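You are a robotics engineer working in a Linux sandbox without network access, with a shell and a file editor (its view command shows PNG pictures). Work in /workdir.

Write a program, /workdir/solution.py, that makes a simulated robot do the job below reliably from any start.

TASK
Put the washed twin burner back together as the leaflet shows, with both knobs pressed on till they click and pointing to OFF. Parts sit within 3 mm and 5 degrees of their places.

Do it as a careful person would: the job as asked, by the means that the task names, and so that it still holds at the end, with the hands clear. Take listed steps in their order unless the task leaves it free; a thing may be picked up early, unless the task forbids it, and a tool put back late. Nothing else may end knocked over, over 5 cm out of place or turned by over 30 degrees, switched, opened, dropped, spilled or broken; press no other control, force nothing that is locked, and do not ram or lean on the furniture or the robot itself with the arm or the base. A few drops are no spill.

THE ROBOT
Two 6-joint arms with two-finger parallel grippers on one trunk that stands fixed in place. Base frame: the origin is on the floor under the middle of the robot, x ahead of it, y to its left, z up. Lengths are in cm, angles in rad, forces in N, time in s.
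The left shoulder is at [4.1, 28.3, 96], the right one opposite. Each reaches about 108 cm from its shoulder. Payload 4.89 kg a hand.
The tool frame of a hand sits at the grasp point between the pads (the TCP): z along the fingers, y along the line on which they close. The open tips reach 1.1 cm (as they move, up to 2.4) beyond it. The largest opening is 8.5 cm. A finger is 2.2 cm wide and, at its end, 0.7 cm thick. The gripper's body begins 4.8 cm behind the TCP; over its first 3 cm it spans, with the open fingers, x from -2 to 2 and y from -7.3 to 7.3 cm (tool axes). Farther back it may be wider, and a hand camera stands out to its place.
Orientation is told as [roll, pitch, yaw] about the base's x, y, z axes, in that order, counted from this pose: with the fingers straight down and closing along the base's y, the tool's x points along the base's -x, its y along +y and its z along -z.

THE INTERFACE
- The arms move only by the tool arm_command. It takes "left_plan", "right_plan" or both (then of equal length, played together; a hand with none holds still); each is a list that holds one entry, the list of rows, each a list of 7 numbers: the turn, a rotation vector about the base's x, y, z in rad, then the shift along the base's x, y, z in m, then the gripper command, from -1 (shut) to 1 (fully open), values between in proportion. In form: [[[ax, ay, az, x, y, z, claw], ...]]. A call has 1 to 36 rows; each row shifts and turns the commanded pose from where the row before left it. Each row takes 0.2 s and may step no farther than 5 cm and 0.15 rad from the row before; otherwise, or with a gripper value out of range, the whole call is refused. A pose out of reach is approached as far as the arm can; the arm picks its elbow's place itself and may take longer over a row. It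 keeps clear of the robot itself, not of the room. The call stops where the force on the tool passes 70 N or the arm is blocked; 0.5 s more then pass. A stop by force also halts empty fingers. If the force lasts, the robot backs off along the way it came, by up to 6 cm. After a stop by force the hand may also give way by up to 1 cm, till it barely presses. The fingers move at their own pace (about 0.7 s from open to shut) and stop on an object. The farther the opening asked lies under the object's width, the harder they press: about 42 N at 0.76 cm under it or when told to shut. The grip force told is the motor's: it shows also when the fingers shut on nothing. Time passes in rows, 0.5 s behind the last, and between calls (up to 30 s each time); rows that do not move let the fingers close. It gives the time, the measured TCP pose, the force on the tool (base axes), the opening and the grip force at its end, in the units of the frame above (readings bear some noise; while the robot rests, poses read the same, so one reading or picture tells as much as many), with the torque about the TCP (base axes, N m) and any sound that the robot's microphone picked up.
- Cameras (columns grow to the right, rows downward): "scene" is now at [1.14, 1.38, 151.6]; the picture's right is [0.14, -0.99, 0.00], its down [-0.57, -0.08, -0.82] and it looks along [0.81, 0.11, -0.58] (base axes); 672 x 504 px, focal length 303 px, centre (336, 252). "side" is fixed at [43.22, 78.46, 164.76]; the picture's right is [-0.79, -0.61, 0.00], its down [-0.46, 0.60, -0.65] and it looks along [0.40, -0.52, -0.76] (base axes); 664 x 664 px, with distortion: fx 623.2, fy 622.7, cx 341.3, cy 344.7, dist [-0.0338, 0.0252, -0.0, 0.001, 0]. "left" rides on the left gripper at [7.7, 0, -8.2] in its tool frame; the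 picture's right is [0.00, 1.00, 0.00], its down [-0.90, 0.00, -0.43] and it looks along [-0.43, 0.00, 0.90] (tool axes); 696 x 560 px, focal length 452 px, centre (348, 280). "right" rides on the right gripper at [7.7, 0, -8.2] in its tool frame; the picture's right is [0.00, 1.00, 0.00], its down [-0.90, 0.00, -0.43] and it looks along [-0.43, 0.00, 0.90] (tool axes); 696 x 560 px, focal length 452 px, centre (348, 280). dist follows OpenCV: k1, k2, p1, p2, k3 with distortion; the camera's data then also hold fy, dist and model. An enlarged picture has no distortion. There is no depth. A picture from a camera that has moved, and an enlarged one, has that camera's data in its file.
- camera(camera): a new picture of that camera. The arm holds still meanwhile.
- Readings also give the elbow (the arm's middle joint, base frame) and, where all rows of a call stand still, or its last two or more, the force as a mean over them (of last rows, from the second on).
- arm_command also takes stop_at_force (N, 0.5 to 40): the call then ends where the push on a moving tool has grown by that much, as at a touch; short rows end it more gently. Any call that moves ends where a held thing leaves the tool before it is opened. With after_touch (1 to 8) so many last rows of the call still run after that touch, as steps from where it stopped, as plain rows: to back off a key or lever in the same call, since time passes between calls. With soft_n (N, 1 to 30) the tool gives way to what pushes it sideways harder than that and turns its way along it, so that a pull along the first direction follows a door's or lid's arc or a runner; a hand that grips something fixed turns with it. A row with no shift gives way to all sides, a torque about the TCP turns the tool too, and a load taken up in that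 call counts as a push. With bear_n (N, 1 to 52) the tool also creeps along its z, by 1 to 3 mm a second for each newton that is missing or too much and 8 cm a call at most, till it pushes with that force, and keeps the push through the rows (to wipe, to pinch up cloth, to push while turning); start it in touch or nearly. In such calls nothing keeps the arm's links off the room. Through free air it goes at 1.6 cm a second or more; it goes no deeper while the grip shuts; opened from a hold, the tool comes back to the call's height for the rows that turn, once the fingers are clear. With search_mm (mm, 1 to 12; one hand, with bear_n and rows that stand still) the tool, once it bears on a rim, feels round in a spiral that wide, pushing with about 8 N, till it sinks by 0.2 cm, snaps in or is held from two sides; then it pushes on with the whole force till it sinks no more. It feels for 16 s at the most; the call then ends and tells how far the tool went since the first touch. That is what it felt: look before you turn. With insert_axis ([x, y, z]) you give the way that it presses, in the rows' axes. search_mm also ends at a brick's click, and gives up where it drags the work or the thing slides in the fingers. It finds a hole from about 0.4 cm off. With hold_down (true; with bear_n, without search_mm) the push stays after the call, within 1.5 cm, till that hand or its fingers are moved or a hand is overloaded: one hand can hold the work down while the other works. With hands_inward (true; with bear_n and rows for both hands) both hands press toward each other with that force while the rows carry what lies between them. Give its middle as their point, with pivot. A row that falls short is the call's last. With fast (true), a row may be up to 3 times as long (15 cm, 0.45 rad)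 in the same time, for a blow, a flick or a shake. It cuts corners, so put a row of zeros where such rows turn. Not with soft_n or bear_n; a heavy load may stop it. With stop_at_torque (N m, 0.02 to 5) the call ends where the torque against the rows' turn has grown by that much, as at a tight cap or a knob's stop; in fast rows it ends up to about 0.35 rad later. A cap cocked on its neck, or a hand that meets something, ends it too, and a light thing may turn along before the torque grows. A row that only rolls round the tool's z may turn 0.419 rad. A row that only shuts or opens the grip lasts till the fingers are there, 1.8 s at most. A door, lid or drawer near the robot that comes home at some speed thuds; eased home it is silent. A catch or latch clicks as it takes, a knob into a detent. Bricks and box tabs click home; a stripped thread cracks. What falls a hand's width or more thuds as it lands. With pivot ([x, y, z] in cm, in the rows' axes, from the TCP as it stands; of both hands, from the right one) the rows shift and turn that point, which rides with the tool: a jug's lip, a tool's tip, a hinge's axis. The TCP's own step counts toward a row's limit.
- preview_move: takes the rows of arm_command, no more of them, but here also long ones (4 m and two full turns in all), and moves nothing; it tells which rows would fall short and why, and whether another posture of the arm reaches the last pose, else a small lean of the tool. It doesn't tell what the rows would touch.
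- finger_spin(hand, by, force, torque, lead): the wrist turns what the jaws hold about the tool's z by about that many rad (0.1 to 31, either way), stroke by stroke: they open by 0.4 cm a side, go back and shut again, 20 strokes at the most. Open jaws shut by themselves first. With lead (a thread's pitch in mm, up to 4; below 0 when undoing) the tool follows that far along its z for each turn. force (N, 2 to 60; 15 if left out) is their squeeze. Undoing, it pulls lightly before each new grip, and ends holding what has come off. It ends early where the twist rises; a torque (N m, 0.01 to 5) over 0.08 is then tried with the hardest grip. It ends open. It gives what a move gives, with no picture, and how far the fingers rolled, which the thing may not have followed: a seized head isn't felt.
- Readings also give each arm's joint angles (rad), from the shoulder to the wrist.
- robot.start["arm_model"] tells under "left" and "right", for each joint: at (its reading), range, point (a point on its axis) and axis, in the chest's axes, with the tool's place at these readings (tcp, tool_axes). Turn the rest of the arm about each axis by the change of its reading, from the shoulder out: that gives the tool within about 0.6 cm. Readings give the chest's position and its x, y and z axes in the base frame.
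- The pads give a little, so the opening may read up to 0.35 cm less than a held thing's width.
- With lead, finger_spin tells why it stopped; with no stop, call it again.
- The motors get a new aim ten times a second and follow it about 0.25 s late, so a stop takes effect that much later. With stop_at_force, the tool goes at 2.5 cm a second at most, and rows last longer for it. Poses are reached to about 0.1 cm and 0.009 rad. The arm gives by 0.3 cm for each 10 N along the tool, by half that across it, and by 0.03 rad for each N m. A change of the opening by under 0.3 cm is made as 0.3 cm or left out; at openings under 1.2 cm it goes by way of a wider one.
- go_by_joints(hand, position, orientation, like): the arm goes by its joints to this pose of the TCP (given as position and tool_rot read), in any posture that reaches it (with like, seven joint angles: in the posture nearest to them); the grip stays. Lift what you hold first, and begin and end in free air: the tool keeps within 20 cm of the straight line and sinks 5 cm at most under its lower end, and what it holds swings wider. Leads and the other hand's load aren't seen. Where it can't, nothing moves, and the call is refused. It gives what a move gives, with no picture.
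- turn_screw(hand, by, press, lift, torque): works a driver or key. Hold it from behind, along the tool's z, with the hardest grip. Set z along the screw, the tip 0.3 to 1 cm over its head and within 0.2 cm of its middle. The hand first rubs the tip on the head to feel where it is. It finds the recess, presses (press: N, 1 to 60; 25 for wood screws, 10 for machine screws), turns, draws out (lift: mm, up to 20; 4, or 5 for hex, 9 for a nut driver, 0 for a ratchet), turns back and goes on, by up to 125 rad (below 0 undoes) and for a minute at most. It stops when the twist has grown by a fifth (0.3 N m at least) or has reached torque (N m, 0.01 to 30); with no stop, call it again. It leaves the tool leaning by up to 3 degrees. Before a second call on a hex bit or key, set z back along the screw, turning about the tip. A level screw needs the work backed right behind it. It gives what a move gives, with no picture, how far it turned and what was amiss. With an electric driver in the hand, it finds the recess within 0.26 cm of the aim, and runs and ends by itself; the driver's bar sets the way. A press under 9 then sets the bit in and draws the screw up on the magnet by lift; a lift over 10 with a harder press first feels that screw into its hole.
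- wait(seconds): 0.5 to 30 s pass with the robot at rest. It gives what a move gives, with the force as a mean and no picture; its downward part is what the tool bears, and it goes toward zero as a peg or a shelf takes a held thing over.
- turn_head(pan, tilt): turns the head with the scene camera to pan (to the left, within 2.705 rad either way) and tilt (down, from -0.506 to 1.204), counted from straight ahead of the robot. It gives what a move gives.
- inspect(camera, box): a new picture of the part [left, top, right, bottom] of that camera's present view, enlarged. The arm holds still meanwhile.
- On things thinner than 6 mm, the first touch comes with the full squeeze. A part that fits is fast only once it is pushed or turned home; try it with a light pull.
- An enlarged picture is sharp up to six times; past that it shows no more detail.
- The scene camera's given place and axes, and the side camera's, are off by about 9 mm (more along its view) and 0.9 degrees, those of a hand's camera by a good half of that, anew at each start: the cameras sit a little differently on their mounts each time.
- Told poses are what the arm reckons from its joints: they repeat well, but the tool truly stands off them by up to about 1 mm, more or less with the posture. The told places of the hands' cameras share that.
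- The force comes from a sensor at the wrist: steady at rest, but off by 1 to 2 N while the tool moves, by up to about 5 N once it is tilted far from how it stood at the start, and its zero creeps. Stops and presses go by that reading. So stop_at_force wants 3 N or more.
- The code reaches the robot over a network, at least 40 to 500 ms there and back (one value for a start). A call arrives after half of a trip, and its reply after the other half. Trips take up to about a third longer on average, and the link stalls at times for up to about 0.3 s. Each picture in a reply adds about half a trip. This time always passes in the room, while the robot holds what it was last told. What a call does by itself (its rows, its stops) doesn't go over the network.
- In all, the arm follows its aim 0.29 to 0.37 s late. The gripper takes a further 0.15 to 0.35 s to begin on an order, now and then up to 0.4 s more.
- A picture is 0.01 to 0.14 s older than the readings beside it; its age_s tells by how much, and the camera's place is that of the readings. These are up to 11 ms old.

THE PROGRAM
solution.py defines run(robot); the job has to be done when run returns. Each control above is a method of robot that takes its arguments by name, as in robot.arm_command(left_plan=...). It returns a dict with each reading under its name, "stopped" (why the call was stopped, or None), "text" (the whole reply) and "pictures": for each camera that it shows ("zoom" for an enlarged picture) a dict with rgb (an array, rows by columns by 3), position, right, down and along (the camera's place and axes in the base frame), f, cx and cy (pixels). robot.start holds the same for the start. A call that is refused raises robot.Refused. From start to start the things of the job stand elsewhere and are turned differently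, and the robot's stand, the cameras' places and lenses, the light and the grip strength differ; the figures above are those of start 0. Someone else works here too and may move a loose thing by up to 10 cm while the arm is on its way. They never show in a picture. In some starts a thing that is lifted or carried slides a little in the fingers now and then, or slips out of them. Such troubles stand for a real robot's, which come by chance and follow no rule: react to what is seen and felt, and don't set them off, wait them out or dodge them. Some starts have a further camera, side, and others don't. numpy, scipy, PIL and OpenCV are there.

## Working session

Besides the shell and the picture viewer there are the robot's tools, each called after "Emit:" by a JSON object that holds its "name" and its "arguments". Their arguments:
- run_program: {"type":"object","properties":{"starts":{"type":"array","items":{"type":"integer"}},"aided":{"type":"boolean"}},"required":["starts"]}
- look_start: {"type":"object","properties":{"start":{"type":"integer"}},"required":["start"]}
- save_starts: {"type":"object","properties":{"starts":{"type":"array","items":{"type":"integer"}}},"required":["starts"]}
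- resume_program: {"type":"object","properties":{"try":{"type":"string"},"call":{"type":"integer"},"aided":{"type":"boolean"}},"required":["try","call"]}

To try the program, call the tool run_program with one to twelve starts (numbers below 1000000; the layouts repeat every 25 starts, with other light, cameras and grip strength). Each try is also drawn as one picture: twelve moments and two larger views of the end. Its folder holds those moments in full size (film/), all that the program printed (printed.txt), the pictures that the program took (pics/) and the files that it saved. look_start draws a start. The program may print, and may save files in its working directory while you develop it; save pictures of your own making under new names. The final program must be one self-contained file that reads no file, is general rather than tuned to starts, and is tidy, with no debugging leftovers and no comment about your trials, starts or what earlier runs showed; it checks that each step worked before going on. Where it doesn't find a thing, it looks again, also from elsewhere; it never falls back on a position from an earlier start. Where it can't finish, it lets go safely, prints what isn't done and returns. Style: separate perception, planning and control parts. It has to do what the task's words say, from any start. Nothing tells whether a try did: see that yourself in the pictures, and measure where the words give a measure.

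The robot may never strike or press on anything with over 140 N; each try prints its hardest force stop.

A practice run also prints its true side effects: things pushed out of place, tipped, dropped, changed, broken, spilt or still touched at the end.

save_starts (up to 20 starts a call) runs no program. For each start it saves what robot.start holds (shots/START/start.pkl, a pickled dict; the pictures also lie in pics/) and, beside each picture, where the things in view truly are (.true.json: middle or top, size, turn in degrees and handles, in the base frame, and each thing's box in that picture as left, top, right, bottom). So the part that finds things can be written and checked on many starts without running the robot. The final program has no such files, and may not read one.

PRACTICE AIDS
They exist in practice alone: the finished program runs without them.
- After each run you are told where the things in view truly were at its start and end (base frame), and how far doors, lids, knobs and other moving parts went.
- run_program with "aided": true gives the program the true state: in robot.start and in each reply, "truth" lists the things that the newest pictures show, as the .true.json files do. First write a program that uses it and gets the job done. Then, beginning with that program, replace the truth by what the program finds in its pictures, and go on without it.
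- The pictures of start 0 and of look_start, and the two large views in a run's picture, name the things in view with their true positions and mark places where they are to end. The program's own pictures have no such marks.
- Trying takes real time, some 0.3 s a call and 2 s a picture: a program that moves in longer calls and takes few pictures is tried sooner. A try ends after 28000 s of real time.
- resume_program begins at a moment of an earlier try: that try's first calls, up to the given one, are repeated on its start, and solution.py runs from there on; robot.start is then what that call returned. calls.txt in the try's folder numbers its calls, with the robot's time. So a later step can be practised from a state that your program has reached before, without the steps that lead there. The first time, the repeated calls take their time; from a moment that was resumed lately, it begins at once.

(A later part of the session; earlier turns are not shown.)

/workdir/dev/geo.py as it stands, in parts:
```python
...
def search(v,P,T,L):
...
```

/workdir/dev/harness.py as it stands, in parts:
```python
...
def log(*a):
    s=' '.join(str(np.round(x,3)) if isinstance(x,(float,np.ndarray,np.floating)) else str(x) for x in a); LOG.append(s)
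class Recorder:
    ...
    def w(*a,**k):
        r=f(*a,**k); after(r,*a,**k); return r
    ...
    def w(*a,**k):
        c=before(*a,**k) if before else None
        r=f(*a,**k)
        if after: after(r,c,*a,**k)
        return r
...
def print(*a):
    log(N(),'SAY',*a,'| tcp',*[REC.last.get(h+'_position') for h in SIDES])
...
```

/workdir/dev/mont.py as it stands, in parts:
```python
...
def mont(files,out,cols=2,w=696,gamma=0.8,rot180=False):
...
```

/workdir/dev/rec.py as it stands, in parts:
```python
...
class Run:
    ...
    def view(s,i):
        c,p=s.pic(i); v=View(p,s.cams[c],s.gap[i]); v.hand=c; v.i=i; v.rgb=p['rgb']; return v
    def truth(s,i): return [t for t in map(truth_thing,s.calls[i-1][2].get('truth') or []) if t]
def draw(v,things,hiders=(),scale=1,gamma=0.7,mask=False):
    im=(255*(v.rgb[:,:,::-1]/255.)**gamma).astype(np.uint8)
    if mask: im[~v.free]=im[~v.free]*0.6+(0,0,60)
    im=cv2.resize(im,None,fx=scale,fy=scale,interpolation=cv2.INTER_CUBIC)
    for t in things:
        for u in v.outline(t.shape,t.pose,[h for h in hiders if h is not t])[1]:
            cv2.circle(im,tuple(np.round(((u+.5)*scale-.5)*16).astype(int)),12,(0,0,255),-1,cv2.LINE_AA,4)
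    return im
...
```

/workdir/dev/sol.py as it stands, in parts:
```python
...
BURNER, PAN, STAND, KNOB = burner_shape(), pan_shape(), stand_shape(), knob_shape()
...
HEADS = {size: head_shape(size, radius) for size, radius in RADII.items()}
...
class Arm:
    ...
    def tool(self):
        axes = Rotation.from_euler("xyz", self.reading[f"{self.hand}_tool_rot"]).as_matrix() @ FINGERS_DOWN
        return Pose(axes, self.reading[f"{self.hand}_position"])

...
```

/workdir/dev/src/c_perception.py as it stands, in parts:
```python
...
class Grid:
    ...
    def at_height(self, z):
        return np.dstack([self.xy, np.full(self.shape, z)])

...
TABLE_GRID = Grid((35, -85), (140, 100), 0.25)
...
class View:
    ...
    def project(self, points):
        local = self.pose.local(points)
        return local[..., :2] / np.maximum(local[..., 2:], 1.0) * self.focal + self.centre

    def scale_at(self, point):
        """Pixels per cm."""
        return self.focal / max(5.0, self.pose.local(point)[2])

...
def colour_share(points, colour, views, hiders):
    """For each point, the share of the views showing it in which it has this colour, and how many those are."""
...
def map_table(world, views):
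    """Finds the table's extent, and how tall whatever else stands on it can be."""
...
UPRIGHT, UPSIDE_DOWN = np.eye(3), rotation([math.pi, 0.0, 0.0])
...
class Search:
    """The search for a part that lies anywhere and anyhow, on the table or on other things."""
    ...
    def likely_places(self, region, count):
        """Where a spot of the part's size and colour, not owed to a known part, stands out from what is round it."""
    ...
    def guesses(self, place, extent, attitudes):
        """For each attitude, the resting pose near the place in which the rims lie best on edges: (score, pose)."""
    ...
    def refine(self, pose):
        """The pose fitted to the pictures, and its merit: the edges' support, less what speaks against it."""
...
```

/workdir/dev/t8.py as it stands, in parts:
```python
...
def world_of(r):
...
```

```bash
cd /workdir; cat dev/harness.py; cat dev/drops.py; cat dev/truthlib.py; cat dev/rec.py; cat dev/t18.py
```

```text
# ---- development harness
import pickle, time, traceback, sys, os
LOG=[]
def log(*a):
    s=' '.join(str(np.round(x,3)) if isinstance(x,(float,np.ndarray,np.floating)) else str(x) for x in a); LOG.append(s)
class Recorder:
    def __init__(s,robot):
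        s._r=robot; s.start=robot.start; s.Refused=robot.Refused; s.calls=[]; s.last=robot.start; s.truth={}; s.note(robot.start)
    def note(s,rep):
        s.seen=rep.get('truth',getattr(s,'seen',None))
        for t in rep.get('truth') or []: s.truth[(t['name'],tuple(t['centre']))]=t
    def __getattr__(s,name):
        def call(**kw):
            dropped=name=='arm_command' and inject(kw)
            rep=getattr(s._r,name)(**kw); s.note(rep)
            if dropped: rep=dict(rep); rep['stopped']='INJECTED: left the tool'
            r=dict(rep); r['pictures']={k:{a:b for a,b in p.items() if a!='rgb'} for k,p in rep.get('pictures',{}).items()}
            s.calls.append((name,kw,r))
            if 'left_position' in rep: s.last=rep
            snd=[l for l in rep.get('text','').split('\n') if 'heard' in l.lower()]
            if name=='arm_command' and ((rep['stopped'] and 'stop_at_force' not in kw) or snd): log(f'   #{len(s.calls)}',str(rep['stopped'])[:150],snd)
            return rep
        return call
REC=None
JOB=None
def inject(kw): return False
_init=Assembly.__init__
def _keep(s,robot):
    global JOB
    JOB=s; _init(s,robot)
Assembly.__init__=_keep
def near_truth(shape,p):
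    c=[t for t in map(truth_thing,REC.seen or []) if t and t.shape is shape]
    return min(c,key=lambda t:np.linalg.norm(t.pose.p-p),default=None)
def vs_truth(shape,pose):
    t=near_truth(shape,pose.p)
    if t is None: return ''
    return f"err {np.round(pose.p-t.pose.p,2)}"+(f" yaw {math.degrees(wrap(pose.yaw-t.pose.yaw,2*math.pi/shape.symmetry)):.1f}" if shape.keyed else '')+f" tilt {t.tilt}"
def wrap_fn(name,after):
    g=globals(); f=g[name]
    def w(*a,**k):
        r=f(*a,**k); after(r,*a,**k); return r
    g[name]=w
def wrap_m(cls,name,before=None,after=None):
    f=getattr(cls,name)
    def w(*a,**k):
        c=before(*a,**k) if before else None
        r=f(*a,**k)
        if after: after(r,c,*a,**k)
        return r
    setattr(cls,name,w)
N=lambda:f'#{len(REC.calls)}'
wrap_fn('calibrate',lambda r,cam,*a:log(N(),'calib',cam.correction.step_from(Pose()),'sup',round(r.support,2),vs_truth(BURNER,r.pose)))
wrap_fn('find_burner',lambda r,*a:log(N(),'burner',(r.pose.p.round(1),round(r.pose.yaw,3),round(r.support,2))))
wrap_fn('locate',lambda r,s,g,*a,**k:not k and not _rev[0] and log('  ',N(),'locate',s.name,'d',r.pose.p-g.p,'sup',round(r.support,2),r.seen,vs_truth(s,r.pose)))
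wrap_fn('measure_load',lambda r,l,v:log('  ',N(),'load d',r.pose.step_from(l.pose),'sup',round(r.support,2),r.seen,'gap',v.gap,vs_truth(l.shape,v.tool@r.pose)))
def raw_truth(shape): return [(t['centre'],t['yaw'],t['tilt']) for t in REC.seen or [] if truth_shape(t['name']) is shape]
wrap_m(Assembly,'carry_out',before=lambda s,part,tr,seat=None:log(N(),'PICK',part.shape.name,tr.hand,'tilt',round(math.asin(tr.pick.R[2,0]),2),round(math.asin(tr.place.R[2,0]),2),'D,q',np.round(arm_posture(tr.hand,tr.pick)[:2],2),np.round(arm_posture(tr.hand,tr.place)[:2],2),'cost',round(tr.cost,1),'' if tr.direct else 'RELAY','at',part.pose.p.round(1)))
wrap_m(Assembly,'sight_seat',after=lambda r,c,s,arm,seat,v:log('  ',N(),'seat d',r[1].p-(s.burner_seen_by[arm.hand]@seat.place).p))
for _n in ('anyhow','upright_on_table'):
  wrap_m(Search,_n,before=lambda *a,**k:time.process_time(),after=lambda r,c,s,*a,**k:log('  ',N(),'search',s.shape.name,'merit',round(r.support,2),r.seen,'mid',r.pose.apply(s.shape.middle).round(2),'lean',round(math.degrees(r.pose.lean)),'cpu',round(time.process_time()-c),raw_truth(s.shape) if a else vs_truth(s.shape,r.pose)))
_rev=[0]
wrap_m(Assembly,'review',before=lambda *a:_rev.__setitem__(0,1),after=lambda *a:_rev.__setitem__(0,0))
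wrap_fn('examine',lambda r,s,*a:_rev[0] and log('  ',N(),'review',s.name,'merit',round(r.support,2),r.seen,vs_truth(s,r.pose)))
wrap_m(Assembly,'centre',before=lambda s,arm,p:arm.tool.p,after=lambda r,c,s,arm,p:np.linalg.norm(arm.tool.p-c)>0 and log('  ',N(),'centre',arm.tool.p-c,arm.reading[arm.hand+'_force'],(arm.reading['stopped'] or '')[:20]))
wrap_m(Assembly,'follow_burner',before=lambda s,*a:s.world.burner.pose,after=lambda r,c,s,*a:c is not s.world.burner.pose and log(N(),'SAY burner moved',s.world.burner.pose.step_from(c)))
wrap_m(Arm,'settle',before=lambda *a:len(REC.calls),after=lambda r,c,s,tool:log('  ',N(),'settle n',len(REC.calls)-c,'err',(s.tool.apply(s.load.middle)-tool.apply(s.load.middle)),'rot',s.tool.step_from(tool)[3:]))
wrap_m(Arm,'feel_down',after=lambda r,c,s,h,**k:log('  ',N(),'down left',round(r,2),'F',s.reading[s.hand+'_force'],(s.reading['stopped'] or '')[:20],s.sounds[-1:] if k else ''))
wrap_m(Arm,'feel_round',before=lambda s:s.tool.p,after=lambda r,c,s:log('  ',N(),'ROUND',s.tool.p-c,[l for l in s.reading['text'].splitlines() if ':' not in l[:22] or 'stop' in l][:3]))
def _holds(r,c,s,part,b):
    o=(b@s.place).inverse()@part.pose
    if part.shape is s.shape and np.linalg.norm(o.p)<2: log('  ',N(),'holds',r,o.p,'lean',round(math.degrees(o.lean),1),'yaw',round(math.degrees(wrap(o.yaw,2*math.pi/s.shape.symmetry)),1) if s.shape.keyed else '',vs_truth(part.shape,part.pose))
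wrap_m(Seat,'holds',after=_holds)
def print(*a):
    log(N(),'SAY',*a,'| tcp',*[REC.last.get(h+'_position') for h in SIDES])
_run=run
def run(robot):
    global REC
    REC=Recorder(robot); t0=time.time()
    try: _run(REC)
    except Exception: log(traceback.format_exc()[-900:])
    finally:
        st=dict(robot.start); st['pictures']={k:{a:b for a,b in p.items() if a!='rgb'} for k,p in st['pictures'].items()}
        pickle.dump((st,REC.calls),open('rec.pkl','wb'))
        log('calls',len(REC.calls),'real',round(time.time()-t0),'cpu',round(time.process_time()))
        open('log.txt','w').write('\n'.join(LOG)+'\n'); sys.stdout.write('\n'.join([l[:110] for l in LOG if 'SAY' in l][-4:]+LOG[-2:-1]*('Traceback' in LOG[-2])+LOG[-1:])[-900:])
# ---- practice drops: the fingers open at a random moment of a carry, to exercise the recovery
RATE=0.012
_rng=None; _count={}
def inject(kw):
    global _rng
    if _rng is None: _rng=np.random.default_rng(int(np.asarray(REC.start['pictures']['left']['rgb']).sum()))
    for h,arm in JOB.arms.items():
        if h+'_plan' in kw and arm.load and 'stop_at_force' not in kw and 'bear_n' not in kw:
            rows=kw[h+'_plan'][0]; z=arm.aim.p[2]+np.cumsum([r[5] for r in rows])*100
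            if _count.get(arm.load.shape,0)>=2 or len(rows)<5: return False
            for k in range(len(rows)):
                if _rng.random()<RATE*(3 if z[k]>JOB.world.table+6 else 0.3):
                    rows=[list(r) for r in rows[:k+2]]+[[0.0]*7]*2
                    rows=[r if i<k else r[:6]+[float(min(1,2*(arm.gap+1.2)/FULL_GAP-1))] for i,r in enumerate(rows)]
                    kw[h+'_plan']=[rows[-36:] if len(rows)<=36 else rows[:36]]; _count[arm.load.shape]=_count.get(arm.load.shape,0)+1
                    return True
    return False
def truth_shape(name):
    size=name.split()[0]
    if 'twin' in name: return BURNER
    if 'drip' in name: return PAN
    if 'stand' in name: return STAND
    if 'knob' in name: return KNOB
    if 'head' in name: return HEADS[size]
    if 'ring' in name: return RINGS[size]
    if 'cap' in name: return CAPS[size]
def truth_thing(t):
    s=truth_shape(t['name'])
    if s is None: return None
    x,y,_=t['centre']; z=t['foot_top_z'][0]; yaw=math.radians(t['yaw'])
    if s is BURNER: z+=7
    elif s is STAND: yaw+=math.pi/4
    elif s is KNOB: yaw+=math.pi/2
    elif s in HEADS.values():
        yaw+=math.pi/2; k=0.8 if s is HEADS['large'] else 1.15
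        x-=k*math.cos(yaw); y-=k*math.sin(yaw)
    th=Thing(s,Pose.level(x,y,z,yaw)); th.tilt=t.get('tilt',0); return th
import sys,pickle,glob,json,cv2,numpy as np
sys.path.insert(0,'/workdir/dev')
from sol import *
exec(open('/workdir/dev/truthlib.py').read())
class Run:
    def __init__(s,d):
        s.d=d=d if d.startswith('/') else '/workdir/runs/'+d
        s.start,s.calls=pickle.load(open(d+'/rec.pkl','rb'))
        files=[f for f in sorted(glob.glob(d+'/pics/*.png'),key=lambda f:int(f.split('/')[-1].split('_')[0])) if not f.split('/')[-1].startswith('000_')]
        s.file={}; k=0; s.gap={}; g={'left':8.5,'right':8.5}
        for i,(n,kw,r) in enumerate(s.calls,1):
            for h in g: g[h]=r.get(h+'_finger_gap',g[h])
            for c in r['pictures']:
                s.file[i]=files[k]; k+=1; s.gap[i]=g.get(c); assert c in s.file[i],(i,c,s.file[i])
        s.cams={}
        for h in g:
            tool=Pose(Rotation.from_euler('xyz',s.start[h+'_tool_rot']).as_matrix()@FINGERS_DOWN,s.start[h+'_position'])
            s.cams[h]=Camera(s.start['pictures'][h],tool)
        import re
        try:
            for h,l in zip(SIDES,[l for l in open(d+'/log.txt') if ' calib ' in l]):
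                s.cams[h].correction=Pose().nudged(np.array(re.search(r'calib \[(.*?)\]',l).group(1).split(),float))
        except FileNotFoundError: pass
    def pic(s,i):
        c,p=list(s.calls[i-1][2]['pictures'].items())[0]; p=dict(p); p['rgb']=cv2.imread(s.file[i])[:,:,::-1].copy(); return c,p
    def view(s,i):
        c,p=s.pic(i); v=View(p,s.cams[c],s.gap[i]); v.hand=c; v.i=i; v.rgb=p['rgb']; return v
    def truth(s,i): return [t for t in map(truth_thing,s.calls[i-1][2].get('truth') or []) if t]
def draw(v,things,hiders=(),scale=1,gamma=0.7,mask=False):
    im=(255*(v.rgb[:,:,::-1]/255.)**gamma).astype(np.uint8)
    if mask: im[~v.free]=im[~v.free]*0.6+(0,0,60)
    im=cv2.resize(im,None,fx=scale,fy=scale,interpolation=cv2.INTER_CUBIC)
    for t in things:
        for u in v.outline(t.shape,t.pose,[h for h in hiders if h is not t])[1]:
            cv2.circle(im,tuple(np.round(((u+.5)*scale-.5)*16).astype(int)),12,(0,0,255),-1,cv2.LINE_AA,4)
    return im
from mont import mont
from t8 import *
import re
def load_cases(r):
    """(picture, shape, load pose before, load pose after) rebuilt from the truth and the log"""
    out=[]
    for l in open(r.d+'/log.txt'):
        k=re.search(r'PICK (.*?) (left|right)',l); m=re.search(r'#(\d+) load d \[(.*?)\] sup ([\d.]+).* err \[(.*?)\]',l)
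        if k: cur=k[1]
        if m: out.append((int(m[1]),cur,np.array(m[2].split(),float),np.array(m[4].split(),float)))
    return out
if __name__=='__main__':
  ims=[]
  for a in sys.argv[1:]:
    name,i=a.split(':'); r=Run(name); i=int(i); v=r.view(i); c=[x for x in load_cases(r) if x[0]==i][0]
    t=min([t for t in r.truth(i) if t.shape.name==c[1]],key=lambda t:np.linalg.norm(t.pose.p-v.tool.p))
    e=Thing(t.shape,t.pose.shifted(c[3])); u=v.project(t.middle).astype(int); R=int(v.scale_at(t.middle)*t.shape.radius*1.45)
    im=draw(v,[e],scale=2,gamma=0.55); ims.append(cv2.resize(im[2*(u[1]-R):2*(u[1]+R),2*(u[0]-R):2*(u[0]+R)],(480,480),interpolation=cv2.INTER_AREA))
  mont(ims,'/workdir/view/m.png',3,560,1.0)
```

```bash
cd /workdir/runs; grep -E "PICK|SAY|search|review" 011_start14/log.txt | cut -c1-210 | tail -22; echo; grep -E "PICK|SAY|search.*head|review" 011_start24/log.txt | cut -c1-210 | tail -14; cat ../dev/t17.py; cat ../dev/t8.py
```

```text
   #36 search drip pan merit 0.96 808 mid [ 74.79 -32.97  75.17] lean 0 cpu 2 err [-0.01  0.03 -0.06] tilt 0
   #36 search drip pan merit 0.84 662 mid [74.91 63.4  75.17] lean 0 cpu 2 err [-0.09 -0.1  -0.06] tilt 0
   #36 search large burner head merit 0.92 992 mid [67.04 33.14 75.52] lean 0 cpu 5 err [-0.12 -0.03 -0.06] yaw -0.4 tilt 0
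   #36 search small burner head merit 0.6 129 mid [126.71   2.63  75.52] lean 0 cpu 3 err [55.59 10.79 -0.06] yaw -103.8 tilt 0
   #36 search large flame ring merit 0.88 896 mid [65.49 10.52 74.59] lean 0 cpu 2 err [-0.11  0.02 -0.06] tilt 0
   #36 search small flame ring merit 0.98 712 mid [66.86 22.29 74.59] lean 0 cpu 2 err [-0.14 -0.01 -0.06] tilt 0
   #36 search large burner cap merit 0.96 391 mid [85.89 47.01 74.93] lean 0 cpu 2 err [-0.11  0.01 -0.06] tilt 0
   #36 search small burner cap merit 0.96 290 mid [ 79.55 -18.23  74.93] lean 0 cpu 2 err [ 0.05 -0.03 -0.06] tilt 0
   #36 search pan stand merit 0.91 733 mid [102.04 -24.98  74.39] lean 0 cpu 4 err [-0.06  0.02 -0.06] yaw 0.0 tilt 0
   #36 search pan stand merit 0.85 913 mid [100.93  51.91  74.39] lean 0 cpu 5 err [-0.07 -0.09 -0.06] yaw 0.1 tilt 0
   #36 search knob merit 0.91 918 mid [65.96  1.58 74.57] lean 0 cpu 3 err [-0.04 -0.02 -0.06] yaw -0.5 tilt 0
   #36 search knob merit 0.84 588 mid [65.17 44.32 74.57] lean 0 cpu 3 err [-0.03 -0.08 -0.06] yaw 1.7 tilt 0
#36 PICK drip pan left tilt 0.0 0.0 D,q [5.932e+01 2.000e-02] [ 7.578e+01 -2.000e-02] cost 0.0  at [74.9 63.4 73.9]
#52 PICK drip pan right tilt 0.0 0.0 D,q [56.53 -0.  ] [5.827e+01 1.000e-02] cost 5.5 RELAY at [ 74.8 -33.   73.9]
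   #69 search drip pan merit 0.98 1151 mid [69.55 -9.68 75.17] lean 0 cpu 2 [([91.8, 26.5, 80.8], 57.0, 0), ([69.5, -9.7, 75.0], 177.0, 0)]
   #69 review knob merit 0.91 601 err [-0.03  0.07 -0.08] yaw -2.1 tilt 0
   #69 review small burner cap merit 0.95 245 err [ 0.13 -0.05 -0.15] tilt 0
#69 PICK drip pan left tilt 0.0 0.0 D,q [ 6.971e+01 -3.000e-02] [78.98  1.33] cost 0.5  at [69.6 -9.7 73.9]
#90 PICK large burner head left tilt 0.45 0.45 D,q [41.17  2.33] [68.69 -2.62] cost 0.2  at [67.  33.1 73.9]
#110 SAY Stopped: there is no small burner head that the hands can take. Not in place: small burner head, large flame ring, small flame ring, large burner cap, small burner cap, pan stand, pan stand, knob, knob

   #36 search large burner head merit 0.86 840 mid [77.51 50.68 75.5 ] lean 0 cpu 5 err [-0.15 -0.16 -0.08] yaw 0.1 tilt 0
   #36 search small burner head merit 0.58 119 mid [127.15  15.66  75.5 ] lean 0 cpu 5 err [53.7  17.4  -0.08] yaw -87.5 tilt 0
#36 PICK drip pan left tilt 0.0 0.0 D,q [ 6.684e+01 -3.000e-02] [75.67  0.59] cost 0.0  at [81.6 65.3 73.9]
#54 PICK drip pan right tilt 0.0 0.0 D,q [6.695e+01 4.000e-02] [ 6.237e+01 -1.000e-02] cost 5.6 RELAY at [ 81.5 -25.8  73.9]
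   #71 review small burner cap merit 0.95 246 err [ 0.07 -0.05 -0.18] tilt 0
#71 PICK drip pan left tilt 0.0 0.0 D,q [77.29  1.41] [78.5   1.41] cost 0.6  at [ 75.8 -23.   73.9]
#88 PICK large burner head left tilt 0.45 0.45 D,q [72.82 -0.31] [72.26 -2.64] cost 0.1  at [77.5 50.7 73.9]
#107 SAY Stopped: there is no small burner head that the hands can take. Not in place: small burner head, large flame ring, small flame ring, large burner cap, small burner cap, pan stand, pan stand, knob, knob
from t8 import *
r=Run(sys.argv[1]); w,V,T=world_of(r)
T2={}
for i in sorted(r.file):
    for t in r.truth(i):
        if t.shape is not BURNER: T2[(t.shape.name,tuple(t.pose.p.round(0)))]=t
w.parts=[t for t in T if t.shape is not BURNER]; map_table(w,V)
steps=leaflet_steps()
w.parts=[t for t in w.parts if t.shape not in (PAN,HEADS['large'])]+[Thing(s.shape,w.burner.pose@s.place) for s in steps[0]+steps[1][:1]]
part=[t for t in w.parts if t.shape is HEADS['small']][0]; goal=w.burner.pose@steps[1][1].place
for bold in (0,1):
    ter=Terrain(w,part,bold=bold); pk=stances(part.shape,part.pose,ter); pl=stances(part.shape,goal,ter)
    print(bold,len(pk),len(pl),[(k,round(v[0],1)) for k,v in sorted(pl.items(),key=lambda x:x[1][0])[:4]])
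t=plan_transfer(w,part,goal); print(t and (t.hand,t.cost,t.direct))
for h in SIDES:
    print(h,sorted([(round(strain(h,goal@g.tool),2),round(arm_posture(h,goal@g.tool)[0],1),round(arm_posture(h,goal@g.tool)[1],2),round(math.asin((goal@g.tool).R[2,0]),2),round(empty_hand(g.opening).crowding(h,goal@g.tool,ter),1)) for g in GRASPS[part.shape]])[:6])
print(w.clutter.max(), [w.clutter[TABLE_GRID.cells(np.array([x,0.]))] for x in range(100,125,3)])
from rec import *
import time
np.set_printoptions(precision=2,suppress=True,linewidth=160)
def world_of(r):
    idx=sorted(r.file)[:17 if r.d.split("runs/")[1]>="011" else 16][-16:]; V=[r.view(i) for i in idx]
    w=World(); T={}
    for i in idx:
        for t in r.truth(i): T[(t.shape.name,tuple(t.pose.p.round(1)))]=t
    T=list(T.values()); b=[t for t in T if t.shape is BURNER][0]
    w.burner=Thing(BURNER,fit(BURNER,b.pose,V[:6],upright(3.0)).pose); w.table=w.burner.pose.p[2]-7
    for k in (0,8): learn_colours(V[k].camera,V[k:k+6],w)
    return w,V,T
if __name__=='__main__':
  for name in sys.argv[1:]:
    r=Run(name); w,V,T=world_of(r); t0=time.time()
    map_table(w,V); out=[]
    for seats in leaflet_steps():
        for seat in seats:
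            f=Search(seat.shape,V,w).upright_on_table() if hasattr(Search,'upright_on_table') else Search(seat.shape,V,w).run(w.tabletop&(w.heights()<w.table+3),leaning=False)
            t=min([t for t in T if t.shape is seat.shape],key=lambda t:np.linalg.norm(t.pose.p-f.pose.p))
            yaw=math.degrees(wrap(f.pose.yaw-t.pose.yaw,2*math.pi/seat.shape.symmetry)) if seat.shape.keyed else 0
            bad=np.linalg.norm(f.pose.p-t.pose.p)>0.45 or abs(yaw)>4 or f.pose.lean>0.01
            out.append('%.2f'%f.support+('!(%s %s lean %.0f yaw %.0f)'%(seat.shape.name,f.pose.p-t.pose.p,math.degrees(f.pose.lean),yaw) if bad else ''))
            if f.support>0.5: w.parts.append(Thing(seat.shape,f.pose))
    print(name,' '.join(out),'t %.0f'%(time.time()-t0),flush=True)
```

```bash
cd /workdir/dev; cat > t19.py <<'E'
from t8 import *
r=Run(sys.argv[1]); w,V,T=world_of(r); map_table(w,V)
w.parts=[t for t in T if t.shape in (PAN,HEADS['large'])]
s=Search(HEADS['small'],V,w); t=[t for t in T if t.shape is HEADS['small']][0]; print('true',t.pose.p)
region = w.tabletop & (s.ground < w.table + 3.0)
pl=s.likely_places(region,10); print(np.array(pl))
for p in pl:
    g=list(s.guesses(p,1.5,[UPRIGHT])); 
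    for sc,pose in g: f=s.refine(pose); print(p,round(sc,2),round(f.support,2),f.seen)
sh=colour_share(TABLE_GRID.at_height(w.table+0.8),GREY,V,[w.burner])[0]
cv2.imwrite('/workdir/view/m.png',np.hstack([(sh*255).astype(np.uint8)[::-1,::-1]]))
E
python3 t19.py 011_start14
```

```text
true [71.12 -8.16 74.  ]
[[123.75  17.  ]
 [114.5   -0.25]
 [126.75   3.75]
 [126.5   41.5 ]
 [124.75  24.25]
 [134.5  -41.  ]
 [ 71.    -8.5 ]
 [123.25  12.25]
 [113.75  37.75]
 [125.25  -0.25]]
[123.75  17.  ] 0.27 0.38 103
[114.5   -0.25] 0.24 0.47 709
[126.75   3.75] 0.4 0.6 125
[126.5  41.5] 0.24 0.29 173
[124.75  24.25] 0.27 0.55 133
[134.5 -41. ] 0.24 0.37 79
[71.  -8.5] 0.82 0.81 723
[123.25  12.25] 0.26 0.35 103
[113.75  37.75] 0.31 0.45 715
[125.25  -0.25] 0.23 0.47 230
```

View /workdir/view/m.png

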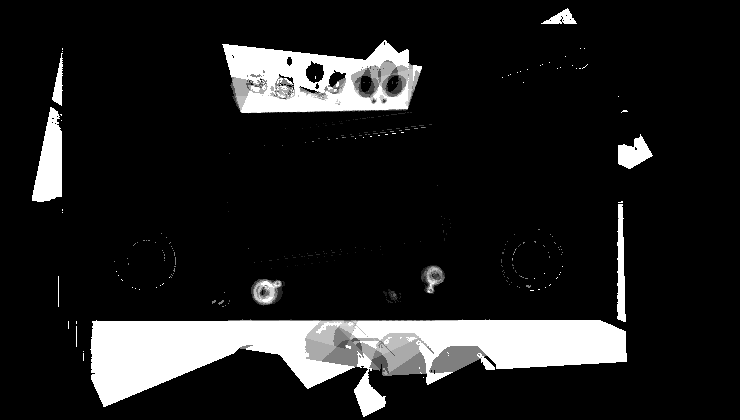

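```bash
cd /workdir/runs; for s in 3 4 5 6 7 8 10 11 12 13; do echo "== $s"; awk '/PICK/{p=($0~/knob/)} p' 011_start$s/log.txt | grep -E "PICK|load d|down left|ROUND|holds" | grep -v "F \[.*\]  $" | sed -E 's/ +/ /g; s/D,q.*//; s/gap.*err/err/; s/F \[[^]]*\]//; s/load d //' | cut -c1-110 | head -11 | grep -E "PICK|sup|ROUND" ; done 2>&1 | head -90
```

```text
== 3
#261 PICK knob left tilt 0.45 0.45 
 #271 [-0.004 -0.014 -0.019 0.01 -0.02 -0.002] sup 0.95 164 err [-0.1 0.12 0.06] yaw 1.2 tilt 0
 #273 [ 0.005 -0.005 -0.006 0.003 0. 0.005] sup 0.96 163 err [-0.07 0.14 0.09] yaw 1.1 tilt 1
#283 PICK knob left tilt 0.45 0.45 
#298 PICK knob left tilt 0.75 0.75 
#320 PICK knob left tilt 1.05 -1.05 
#336 PICK knob right tilt 0.45 0.45 
== 4
#225 PICK knob left tilt 0.38 0.38 
 #234 [-0.179 0.045 0.116 -0.012 -0.015 -0.002] sup 0.75 181 err [-0.05 0.04 -0.12] yaw 0.6 tilt 0
 #236 [-0.053 -0.007 0.042 -0.002 -0.01 -0.001] sup 0.77 181 err [-0.02 0.1 -0.17] yaw 1.0 tilt 1
#243 PICK knob left tilt 0.45 0.45 
 #251 [-0.014 -0.094 0.028 -0.002 -0.014 -0.006] sup 0.97 163 err [-0.03 0.02 -0.03] yaw -1.3 tilt 0
 #253 [ 0.001 -0.001 -0.003 -0. 0.001 0.001] sup 0.97 163 err [0.03 0.01 0.06] yaw -0.8 tilt 1
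== 5
#235 PICK knob left tilt 0.45 0.45 
 #244 [-0.162 -0.053 -0.043 -0.005 -0.023 -0. ] sup 0.84 192 err [ 0.14 -0.02 0.07] yaw -0.4 tilt 0
 #246 [-0.004 -0.001 0.006 0. -0.001 0.001] sup 0.81 192 err [ 0.11 -0.03 0.01] yaw -0.5 tilt 1
 #249 ROUND [-0.19 -0.02 -1.09] ["left joints allow a turn about the tool's z of: [0.524, -5.585]", 'the left 
#254 PICK knob right tilt 0.45 0.45 
 #264 [ 0.021 0.039 -0.036 -0.002 -0.018 0.002] sup 0.89 183 err [-0.04 0.19 -0.07] yaw 1.0 tilt 0
 #266 [ 0.01 0.003 -0.015 -0.001 -0.001 -0.001] sup 0.92 184 err [-0.07 0.15 0.04] yaw 1.1 tilt 1
== 6
#215 PICK knob left tilt 0.6 0.6 
 #224 [ 0.062 0.043 0.023 0.01 0.004 -0.008] sup 0.93 144 err [-0.05 0.09 0.03] yaw -0.0 tilt 1
 #226 [-0.002 -0.006 -0.003 0.002 -0.003 0.001] sup 0.95 144 err [-0.05 0.08 -0.03] yaw -0.4 tilt 0
#237 PICK knob left tilt 0.38 0.38 
 #246 [ 0.025 -0.002 0.007 -0.005 -0.007 -0.011] sup 0.75 182 err [-0.01 0.04 -0. ] yaw 0.2 tilt 0
 #248 [-0.132 0.01 0.112 -0.004 -0.009 -0.03 ] sup 0.71 184 err [-0.13 0.11 -0.14] yaw 1.1 tilt 0
== 7
#243 PICK knob left tilt 0.15 0.15 
 #252 [-0.005 0.083 0.011 0.003 -0.008 0.015] sup 0.75 191 err [0.04 0.02 0.08] yaw -1.6 tilt 0
 #254 [ 0.001 0. -0.001 0. 0. 0.003] sup 0.72 191 err [-0.02 0.03 0.1 ] yaw -1.3 tilt 1
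#265 PICK knob right tilt 0.45 0.45 
 #275 [-0.02 -0.127 0.011 -0.001 -0.018 0.003] sup 0.9 183 err [-0.03 -0. -0.11] yaw 0.5 tilt 0
 #277 [ 0.002 0. -0.006 -0. -0.002 -0. ] sup 0.89 183 err [-0.01 0.01 -0.16] yaw 0.5 tilt 1
== 8
#232 PICK knob left tilt 0.38 0.38 
 #241 [-0.157 -0.088 0.099 0.001 -0.015 -0.013] sup 0.67 193 err [-0.11 0.03 -0.12] yaw 1.0 tilt 0
 #243 [-0.041 -0.006 0.031 0.001 -0.006 -0.003] sup 0.64 193 err [-0.14 0.01 -0.15] yaw 1.7 tilt 1
#250 PICK knob right tilt 0.45 0.45 
 #259 [-0.025 -0.022 -0.04 0.005 -0.012 -0.001] sup 0.93 183 err [ 0.03 -0. -0.01] yaw 0.1 tilt 0
 #261 [-0.002 0. 0.006 0. 0.002 -0.003] sup 0.91 183 err [ 0.13 0.01 -0.08] yaw 0.8 tilt 1
== 10
#222 PICK knob left tilt 0.45 0.45 
 #231 [-0.193 -0.051 0.002 0.006 -0.022 -0.007] sup 0.89 191 err [ 0.04 0.08 -0.14] yaw 0.3 tilt 0
 #233 [-0.159 0.008 0.1 -0.004 -0.019 -0.003] sup 0.88 192 err [-0.02 0.09 -0.29] yaw 0.6 tilt 1
#252 PICK knob left tilt 0.45 0.45 
 #260 [-0.088 -0.053 -0.009 -0.008 -0.02 0.012] sup 0.94 187 err [ 0.05 0.05 -0.06] yaw -0.0 tilt 0
 #262 [-0.038 0. 0.032 -0.001 -0.007 -0.001] sup 0.89 188 err [ 0.09 0.04 -0.04] yaw -0.5 tilt 1
== 11
#221 PICK knob left tilt 0.45 0.45 
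 #230 [-0.104 -0.098 -0.047 -0.008 -0.018 -0.005] sup 0.9 174 err [-0. -0.02 -0. ] yaw -2.1 tilt 0
 #232 [-0.12 0.034 0.101 -0.007 -0.004 -0.009] sup 0.84 177 err [ 0.06 -0.08 -0.11] yaw -1.4 tilt 1
#240 PICK knob left tilt 0.76 0.76 
 #250 [-0.101 -0.058 -0.029 -0.001 0.002 -0.008] sup 1.0 138 err [0.04 0.06 0.06] yaw -0.4 tilt 0
 #252 [ 0.001 0. -0.001 -0.001 -0. 0. ] sup 0.99 138 err [0.01 0.07 0.05] yaw 0.1 tilt 0
== 12
#212 PICK knob left tilt 0.6 0.6 
 #222 [ 0.057 -0.017 0.057 0.001 0.002 0.007] sup 0.93 149 err [0.01 0.02 0.1 ] yaw -0.1 tilt 0
 #224 [ 0.01 0.003 -0.03 -0.002 -0.006 0.005] sup 0.95 148 err [0. 0.09 0.1 ] yaw -0.4 tilt 0
#231 PICK knob left tilt 0.52 0.52 
 #240 [ 0.017 0.018 0.05 -0.003 -0.012 0.006] sup 0.9 173 err [-0.09 0.07 0.15] yaw -0.4 tilt 1
 #242 [ 0. 0.001 0.003 -0.002 -0.001 0.001] sup 0.91 173 err [-0.07 -0.02 0.12] yaw 0.0 tilt 0
== 13
#257 PICK knob right tilt 0.45 0.45 
 #266 [-0.07 -0.034 0. -0.003 -0.025 -0.004] sup 0.88 187 err [ 0.07 0.08 -0.02] yaw 0.2 tilt 0
 #268 [ 0.004 0.002 -0.002 -0.001 0.001 0. ] sup 0.91 187 err [ 0.14 0.08 -0.05] yaw 0.1 tilt 2
#275 PICK knob right tilt 0.52 0.52 
 #283 [-0.064 -0.107 -0.08 0.002 -0.014 0.004] sup 0.96 161 err [ 0.13 0.05 -0.06] yaw 0.9 tilt 0
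 #285 [-0.002 0.003 0.003 0. 0.001 -0. ] sup 0.94 161 err [ 0.12 -0.03 0.02] yaw 1.3 tilt 1
```

```bash
cd /workdir/dev; cat > t20.py <<'E'
from t8 import *
ims=[]
for a in sys.argv[1:]:
    name,i=a.split(':'); r=Run(name); i=int(i); v=r.view(i)
    t=min([t for t in r.truth(i) if t.shape is KNOB],key=lambda t:np.linalg.norm(t.pose.p-v.tool.p))
    u=v.project(t.middle).astype(int); R=int(v.scale_at(t.middle)*t.shape.radius*1.45)
    im=draw(v,[],scale=2,gamma=0.45); ims.append(cv2.resize(im[max(0,2*(u[1]-R)):2*(u[1]+R),2*(u[0]-R):2*(u[0]+R)],(480,480),interpolation=cv2.INTER_AREA))
mont(ims,'/workdir/view/m.png',3,560,1.0)
E
python3 t20.py 011_start10:228 011_start10:231 011_start8:241 011_start11:250 011_start7:252 011_start6:246
```

```text
Traceback (most recent call last):
  File "/workdir/dev/t20.py", line 4, in <module>
    name,i=a.split(':'); r=Run(name); i=int(i); v=r.view(i)
                                                  ~~~~~~^^^
  File "/workdir/dev/rec.py", line 27, in view
    c,p=s.pic(i); v=View(p,s.cams[c],s.gap[i]); v.hand=c; v.i=i; v.rgb=p['rgb']; return v
        ~~~~~^^^
  File "/workdir/dev/rec.py", line 25, in pic
    c,p=list(s.calls[i-1][2]['pictures'].items())[0]; p=dict(p); p['rgb']=cv2.imread(s.file[i])[:,:,::-1].copy(); return c,p
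        ~~~~~~~~~~~~~~~~~~~~~~~~~~~~~~~~~~~~~~~~~^^^
IndexError: list index out of range
```

View /workdir/view/m.png

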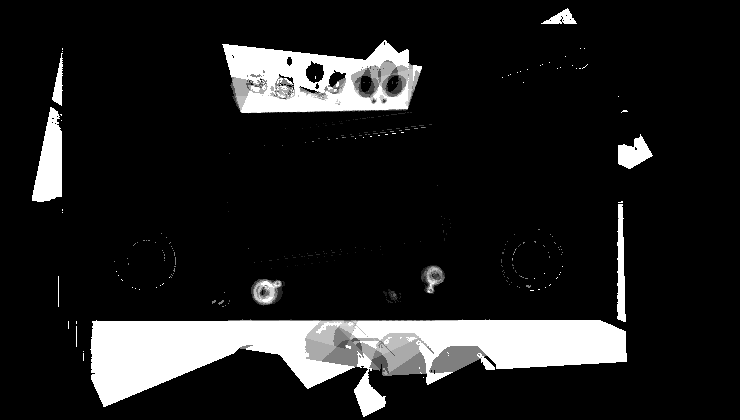

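```bash
cd /workdir/dev; python3 t20.py 011_start10:233 011_start10:231 011_start8:241 011_start11:250 011_start7:252 011_start6:246
```

```text
(no output)
```

View /workdir/view/m.png

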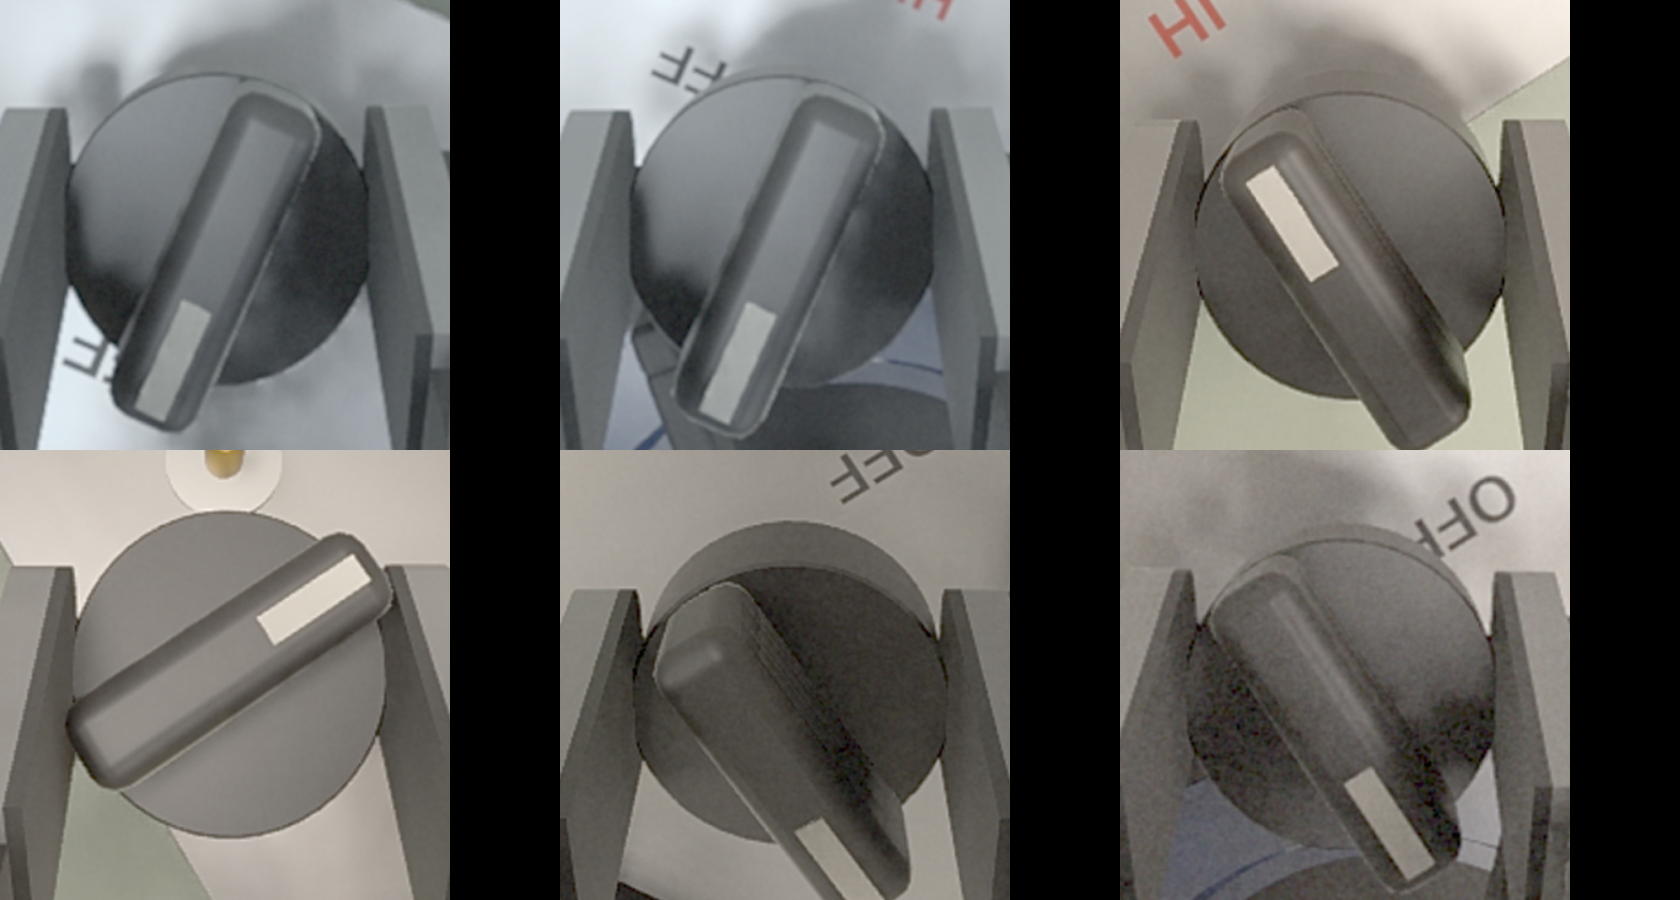

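```bash
cd /workdir/runs; awk '/PICK/{p=($0~/knob/)} p' 011_start10/log.txt | grep -E "PICK|load d|down left|ROUND|holds|seat d|settle|SAY" | sed -E 's/ +/ /g; s/D,q.*//; s/gap.*err/err/; s/load d //; s/\| tcp.*//' | cut -c1-130 | head -42; echo; for s in 3 4 5 6 7 8 11 12 13; do echo -n "$s: "; awk '/PICK/{p=($0~/knob/)} p' 011_start$s/log.txt | grep -A1 settle | grep "down left" | awk '{printf "%s  ", $4}'; echo; done
```

```text
#222 PICK knob left tilt 0.45 0.45 
 #226 down left 0.0 F [-0.5, 3.3, -0.1] 
 #231 [-0.193 -0.051 0.002 0.006 -0.022 -0.007] sup 0.89 191 err [ 0.04 0.08 -0.14] yaw 0.3 tilt 0
 #231 seat d [ 0.028 0.049 -0.014]
 #233 [-0.159 0.008 0.1 -0.004 -0.019 -0.003] sup 0.88 192 err [-0.02 0.09 -0.29] yaw 0.6 tilt 1
 #238 settle n 5 err [0.02 0.018 0.046] rot [-0.001 0. -0.001]
 #239 down left 1.05 F [-0.8, 1.4, 1.6] stopped in row 6 (le 
 #240 down left 1.15 F [-4.0, 4.8, 20.1] []
#241 SAY Looking again: the knob did not click. 
 #244 down left 0.45 F [-0.6, 2.7, 0.9] stopped in row 6 (le 
#252 PICK knob left tilt 0.45 0.45 
 #256 down left 0.03 F [-0.7, 2.2, 0.3] 
 #260 [-0.088 -0.053 -0.009 -0.008 -0.02 0.012] sup 0.94 187 err [ 0.05 0.05 -0.06] yaw -0.0 tilt 0
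 #260 seat d [ 0.007 0.06 -0.017]
 #262 [-0.038 0. 0.032 -0.001 -0.007 -0.001] sup 0.89 188 err [ 0.09 0.04 -0.04] yaw -0.5 tilt 1
 #267 settle n 5 err [-0.042 -0.002 0.001] rot [-0.001 -0.003 -0.001]
 #268 down left 0.47 F [-0.8, 2.6, 0.6] stopped in row 7 (le 
 #269 down left 1.38 F [-9.5, 5.9, 21.1] ['heard: snap']
 #273 holds True [-0.031 -0.015 -0.002] lean 0.9 yaw -0.5 err [ 0.11 0.14 -0.12] yaw -0.8 tilt 0
#273 PICK knob left tilt 0.38 0.38 
 #278 down left -0.01 F [-0.1, 0.1, 1.1] 
 #283 [-0.127 -0.027 -0.045 0. -0.014 -0.005] sup 0.85 189 err [ 0.05 0.1 -0.05] yaw 0.0 tilt 0
 #283 seat d [ 0.009 0.031 -0.006]
 #285 [-0.177 0.003 0.151 -0.002 -0.015 -0.024] sup 0.72 189 err [ 0. 0.14 -0.27] yaw 1.2 tilt 1
 #290 settle n 5 err [-0.004 0.052 -0.043] rot [ 0.003 -0. 0.007]
 #291 down left 1.02 F [-0.9, 2.6, 1.7] stopped in row 6 (le 
 #292 down left 1.2 F [-4.7, 2.7, 19.3] []
#293 SAY Looking again: the knob did not click. 
 #296 down left 0.22 F [-0.1, 0.0, 1.4] stopped in row 6 (le 
#304 PICK knob left tilt 0.45 0.45 
 #308 down left -0.04 F [-0.2, 0.6, 1.8] 
 #313 [-0.17 0.011 -0.009 0.001 -0.014 -0.001] sup 0.86 188 err [ 0.12 0.1 -0.15] yaw -1.6 tilt 0
 #313 seat d [-0.033 0.006 -0.007]
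 #315 [-0.193 0.025 0.125 -0.004 -0.021 -0.048] sup 0.81 187 err [-0.03 0.09 -0.27] yaw 0.8 tilt 1
 #316 settle n 1 err [-0.016 -0.006 -0.049] rot [-0.001 0.002 -0.001]
 #317 down left 0.87 F [-0.8, 3.2, 0.1] stopped in row 7 (le 
 #318 down left 1.12 F [-5.2, 3.9, 16.9] []
#319 SAY Looking again: the knob did not click. 
 #322 down left 0.05 F [-0.2, 0.7, 1.7] 
#330 PICK knob left tilt 0.38 0.38 
 #334 down left -0.03 F [0.1, -0.1, 1.2] 
 #339 [-0.119 0.02 -0.149 -0.01 -0.086 -0.017] sup 0.69 185 err [0.1 0.06 0.05] yaw 1.0 tilt 0

3: 0.21  0.34  
4: 0.93  0.14  
5: 1.21  1.13  
6: 0.19  0.07  
7: 0.14  0.15  
8: 0.86  0.13  
11: 1.04  0.15  
12: 0.5  0.82  
13: 1.07  0.17  
```

```bash
cd /workdir/dev; cat > t21.py <<'E'
import glob,re,numpy as np
for f in sorted(glob.glob('/workdir/runs/01[01]_start*/log.txt')):
    for l in open(f):
        k=re.search(r'PICK (.*?) (left|right) tilt (\S+)',l); m=re.search(r'#(\d+) load d \[(.*?)\] sup ([\d.]+).* gap (\S+) err \[(.*?)\](.*)',l)
        if k: cur=k[1],k[3]
        if m:
            d=np.array(m[2].split(),float); e=np.array(m[5].split(),float)
            if cur[0]!='knob' and (np.linalg.norm(d[[0,2]])>0.2 or np.abs(d[3:]).max()>0.05) and not (cur[0] in('drip pan','pan stand') and np.linalg.norm(d[:3])<0.45): print(f.split('/')[3][:3]+f.split('/')[3][9:].rjust(3),m[1],cur[0].replace('burner ','').replace('flame ',''),cur[1],np.round(d,2).tolist(),m[3],np.round(e,2).tolist(),m[6].strip())
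E
python3 t21.py | sed 's/, / /g' | head -50
```

```text
010 20 196 small cap 0.45 [0.06 0.01 0.02 0.0 -0.06 0.0] 0.95 [0.1 -0.03 -0.03] tilt 0
010  8 220 large cap 0.45 [0.09 -0.01 -0.23 -0.0 -0.03 -0.0] 0.73 [-0.01 0.04 0.45] tilt 3
010  8 244 small cap 0.45 [-0.05 0.08 0.23 0.0 -0.03 0.0] 1.0 [0.1 -0.1 -0.03] tilt 0
010  9 173 small ring 0.45 [-0.16 -0.01 0.26 0.0 -0.06 -0.02] 0.97 [-0.01 0.02 0.28] tilt 4
010  9 228 small cap 0.45 [0.09 0.01 -0.04 -0.0 -0.07 -0.0] 0.97 [0.01 -0.07 -0.02] tilt 0
011 11 45 drip pan 0.0 [0.06 0.23 0.48 -0.06 -0.0 -0.0] 0.78 [-0.02 -0.01 0.56] tilt 4
011 12 151 large cap 0.45 [-0.0 -0.0 -0.13 -0.0 -0.06 -0.0] 0.69 [-0.06 0.06 0.34] tilt 1
011 13 146 large ring 0.45 [-0.36 0.0 0.42 -0.0 -0.09 -0.0] 0.98 [-0.04 -0.05 0.45] tilt 6
011  3 165 large cap 0.45 [0.07 0.0 -0.22 -0.0 -0.02 -0.0] 0.71 [-0.1 0.08 0.32] tilt 0
011  5 85 large head 0.45 [-0.0 0.02 -0.01 0.01 -0.0 -0.05] 0.92 [0.12 -0.09 0.09] yaw -0.5 tilt 0
011  6 170 small cap 0.3 [-0.1 -0.0 -0.03 0.0 -0.13 0.0] 0.64 [0.05 0.15 0.03] tilt 1
011  7 61 drip pan 0.24 [-1.41 -0.23 1.45 0.04 -0.04 -0.0] 0.32 [0.24 -0.05 2.1] tilt 14
011  7 213 pan stand 0.52 [-1.04 0.1 0.4 -0.01 -0.15 -0.0] 0.82 [-0.2 -0.14 1.71] yaw -0.8 tilt 8
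```

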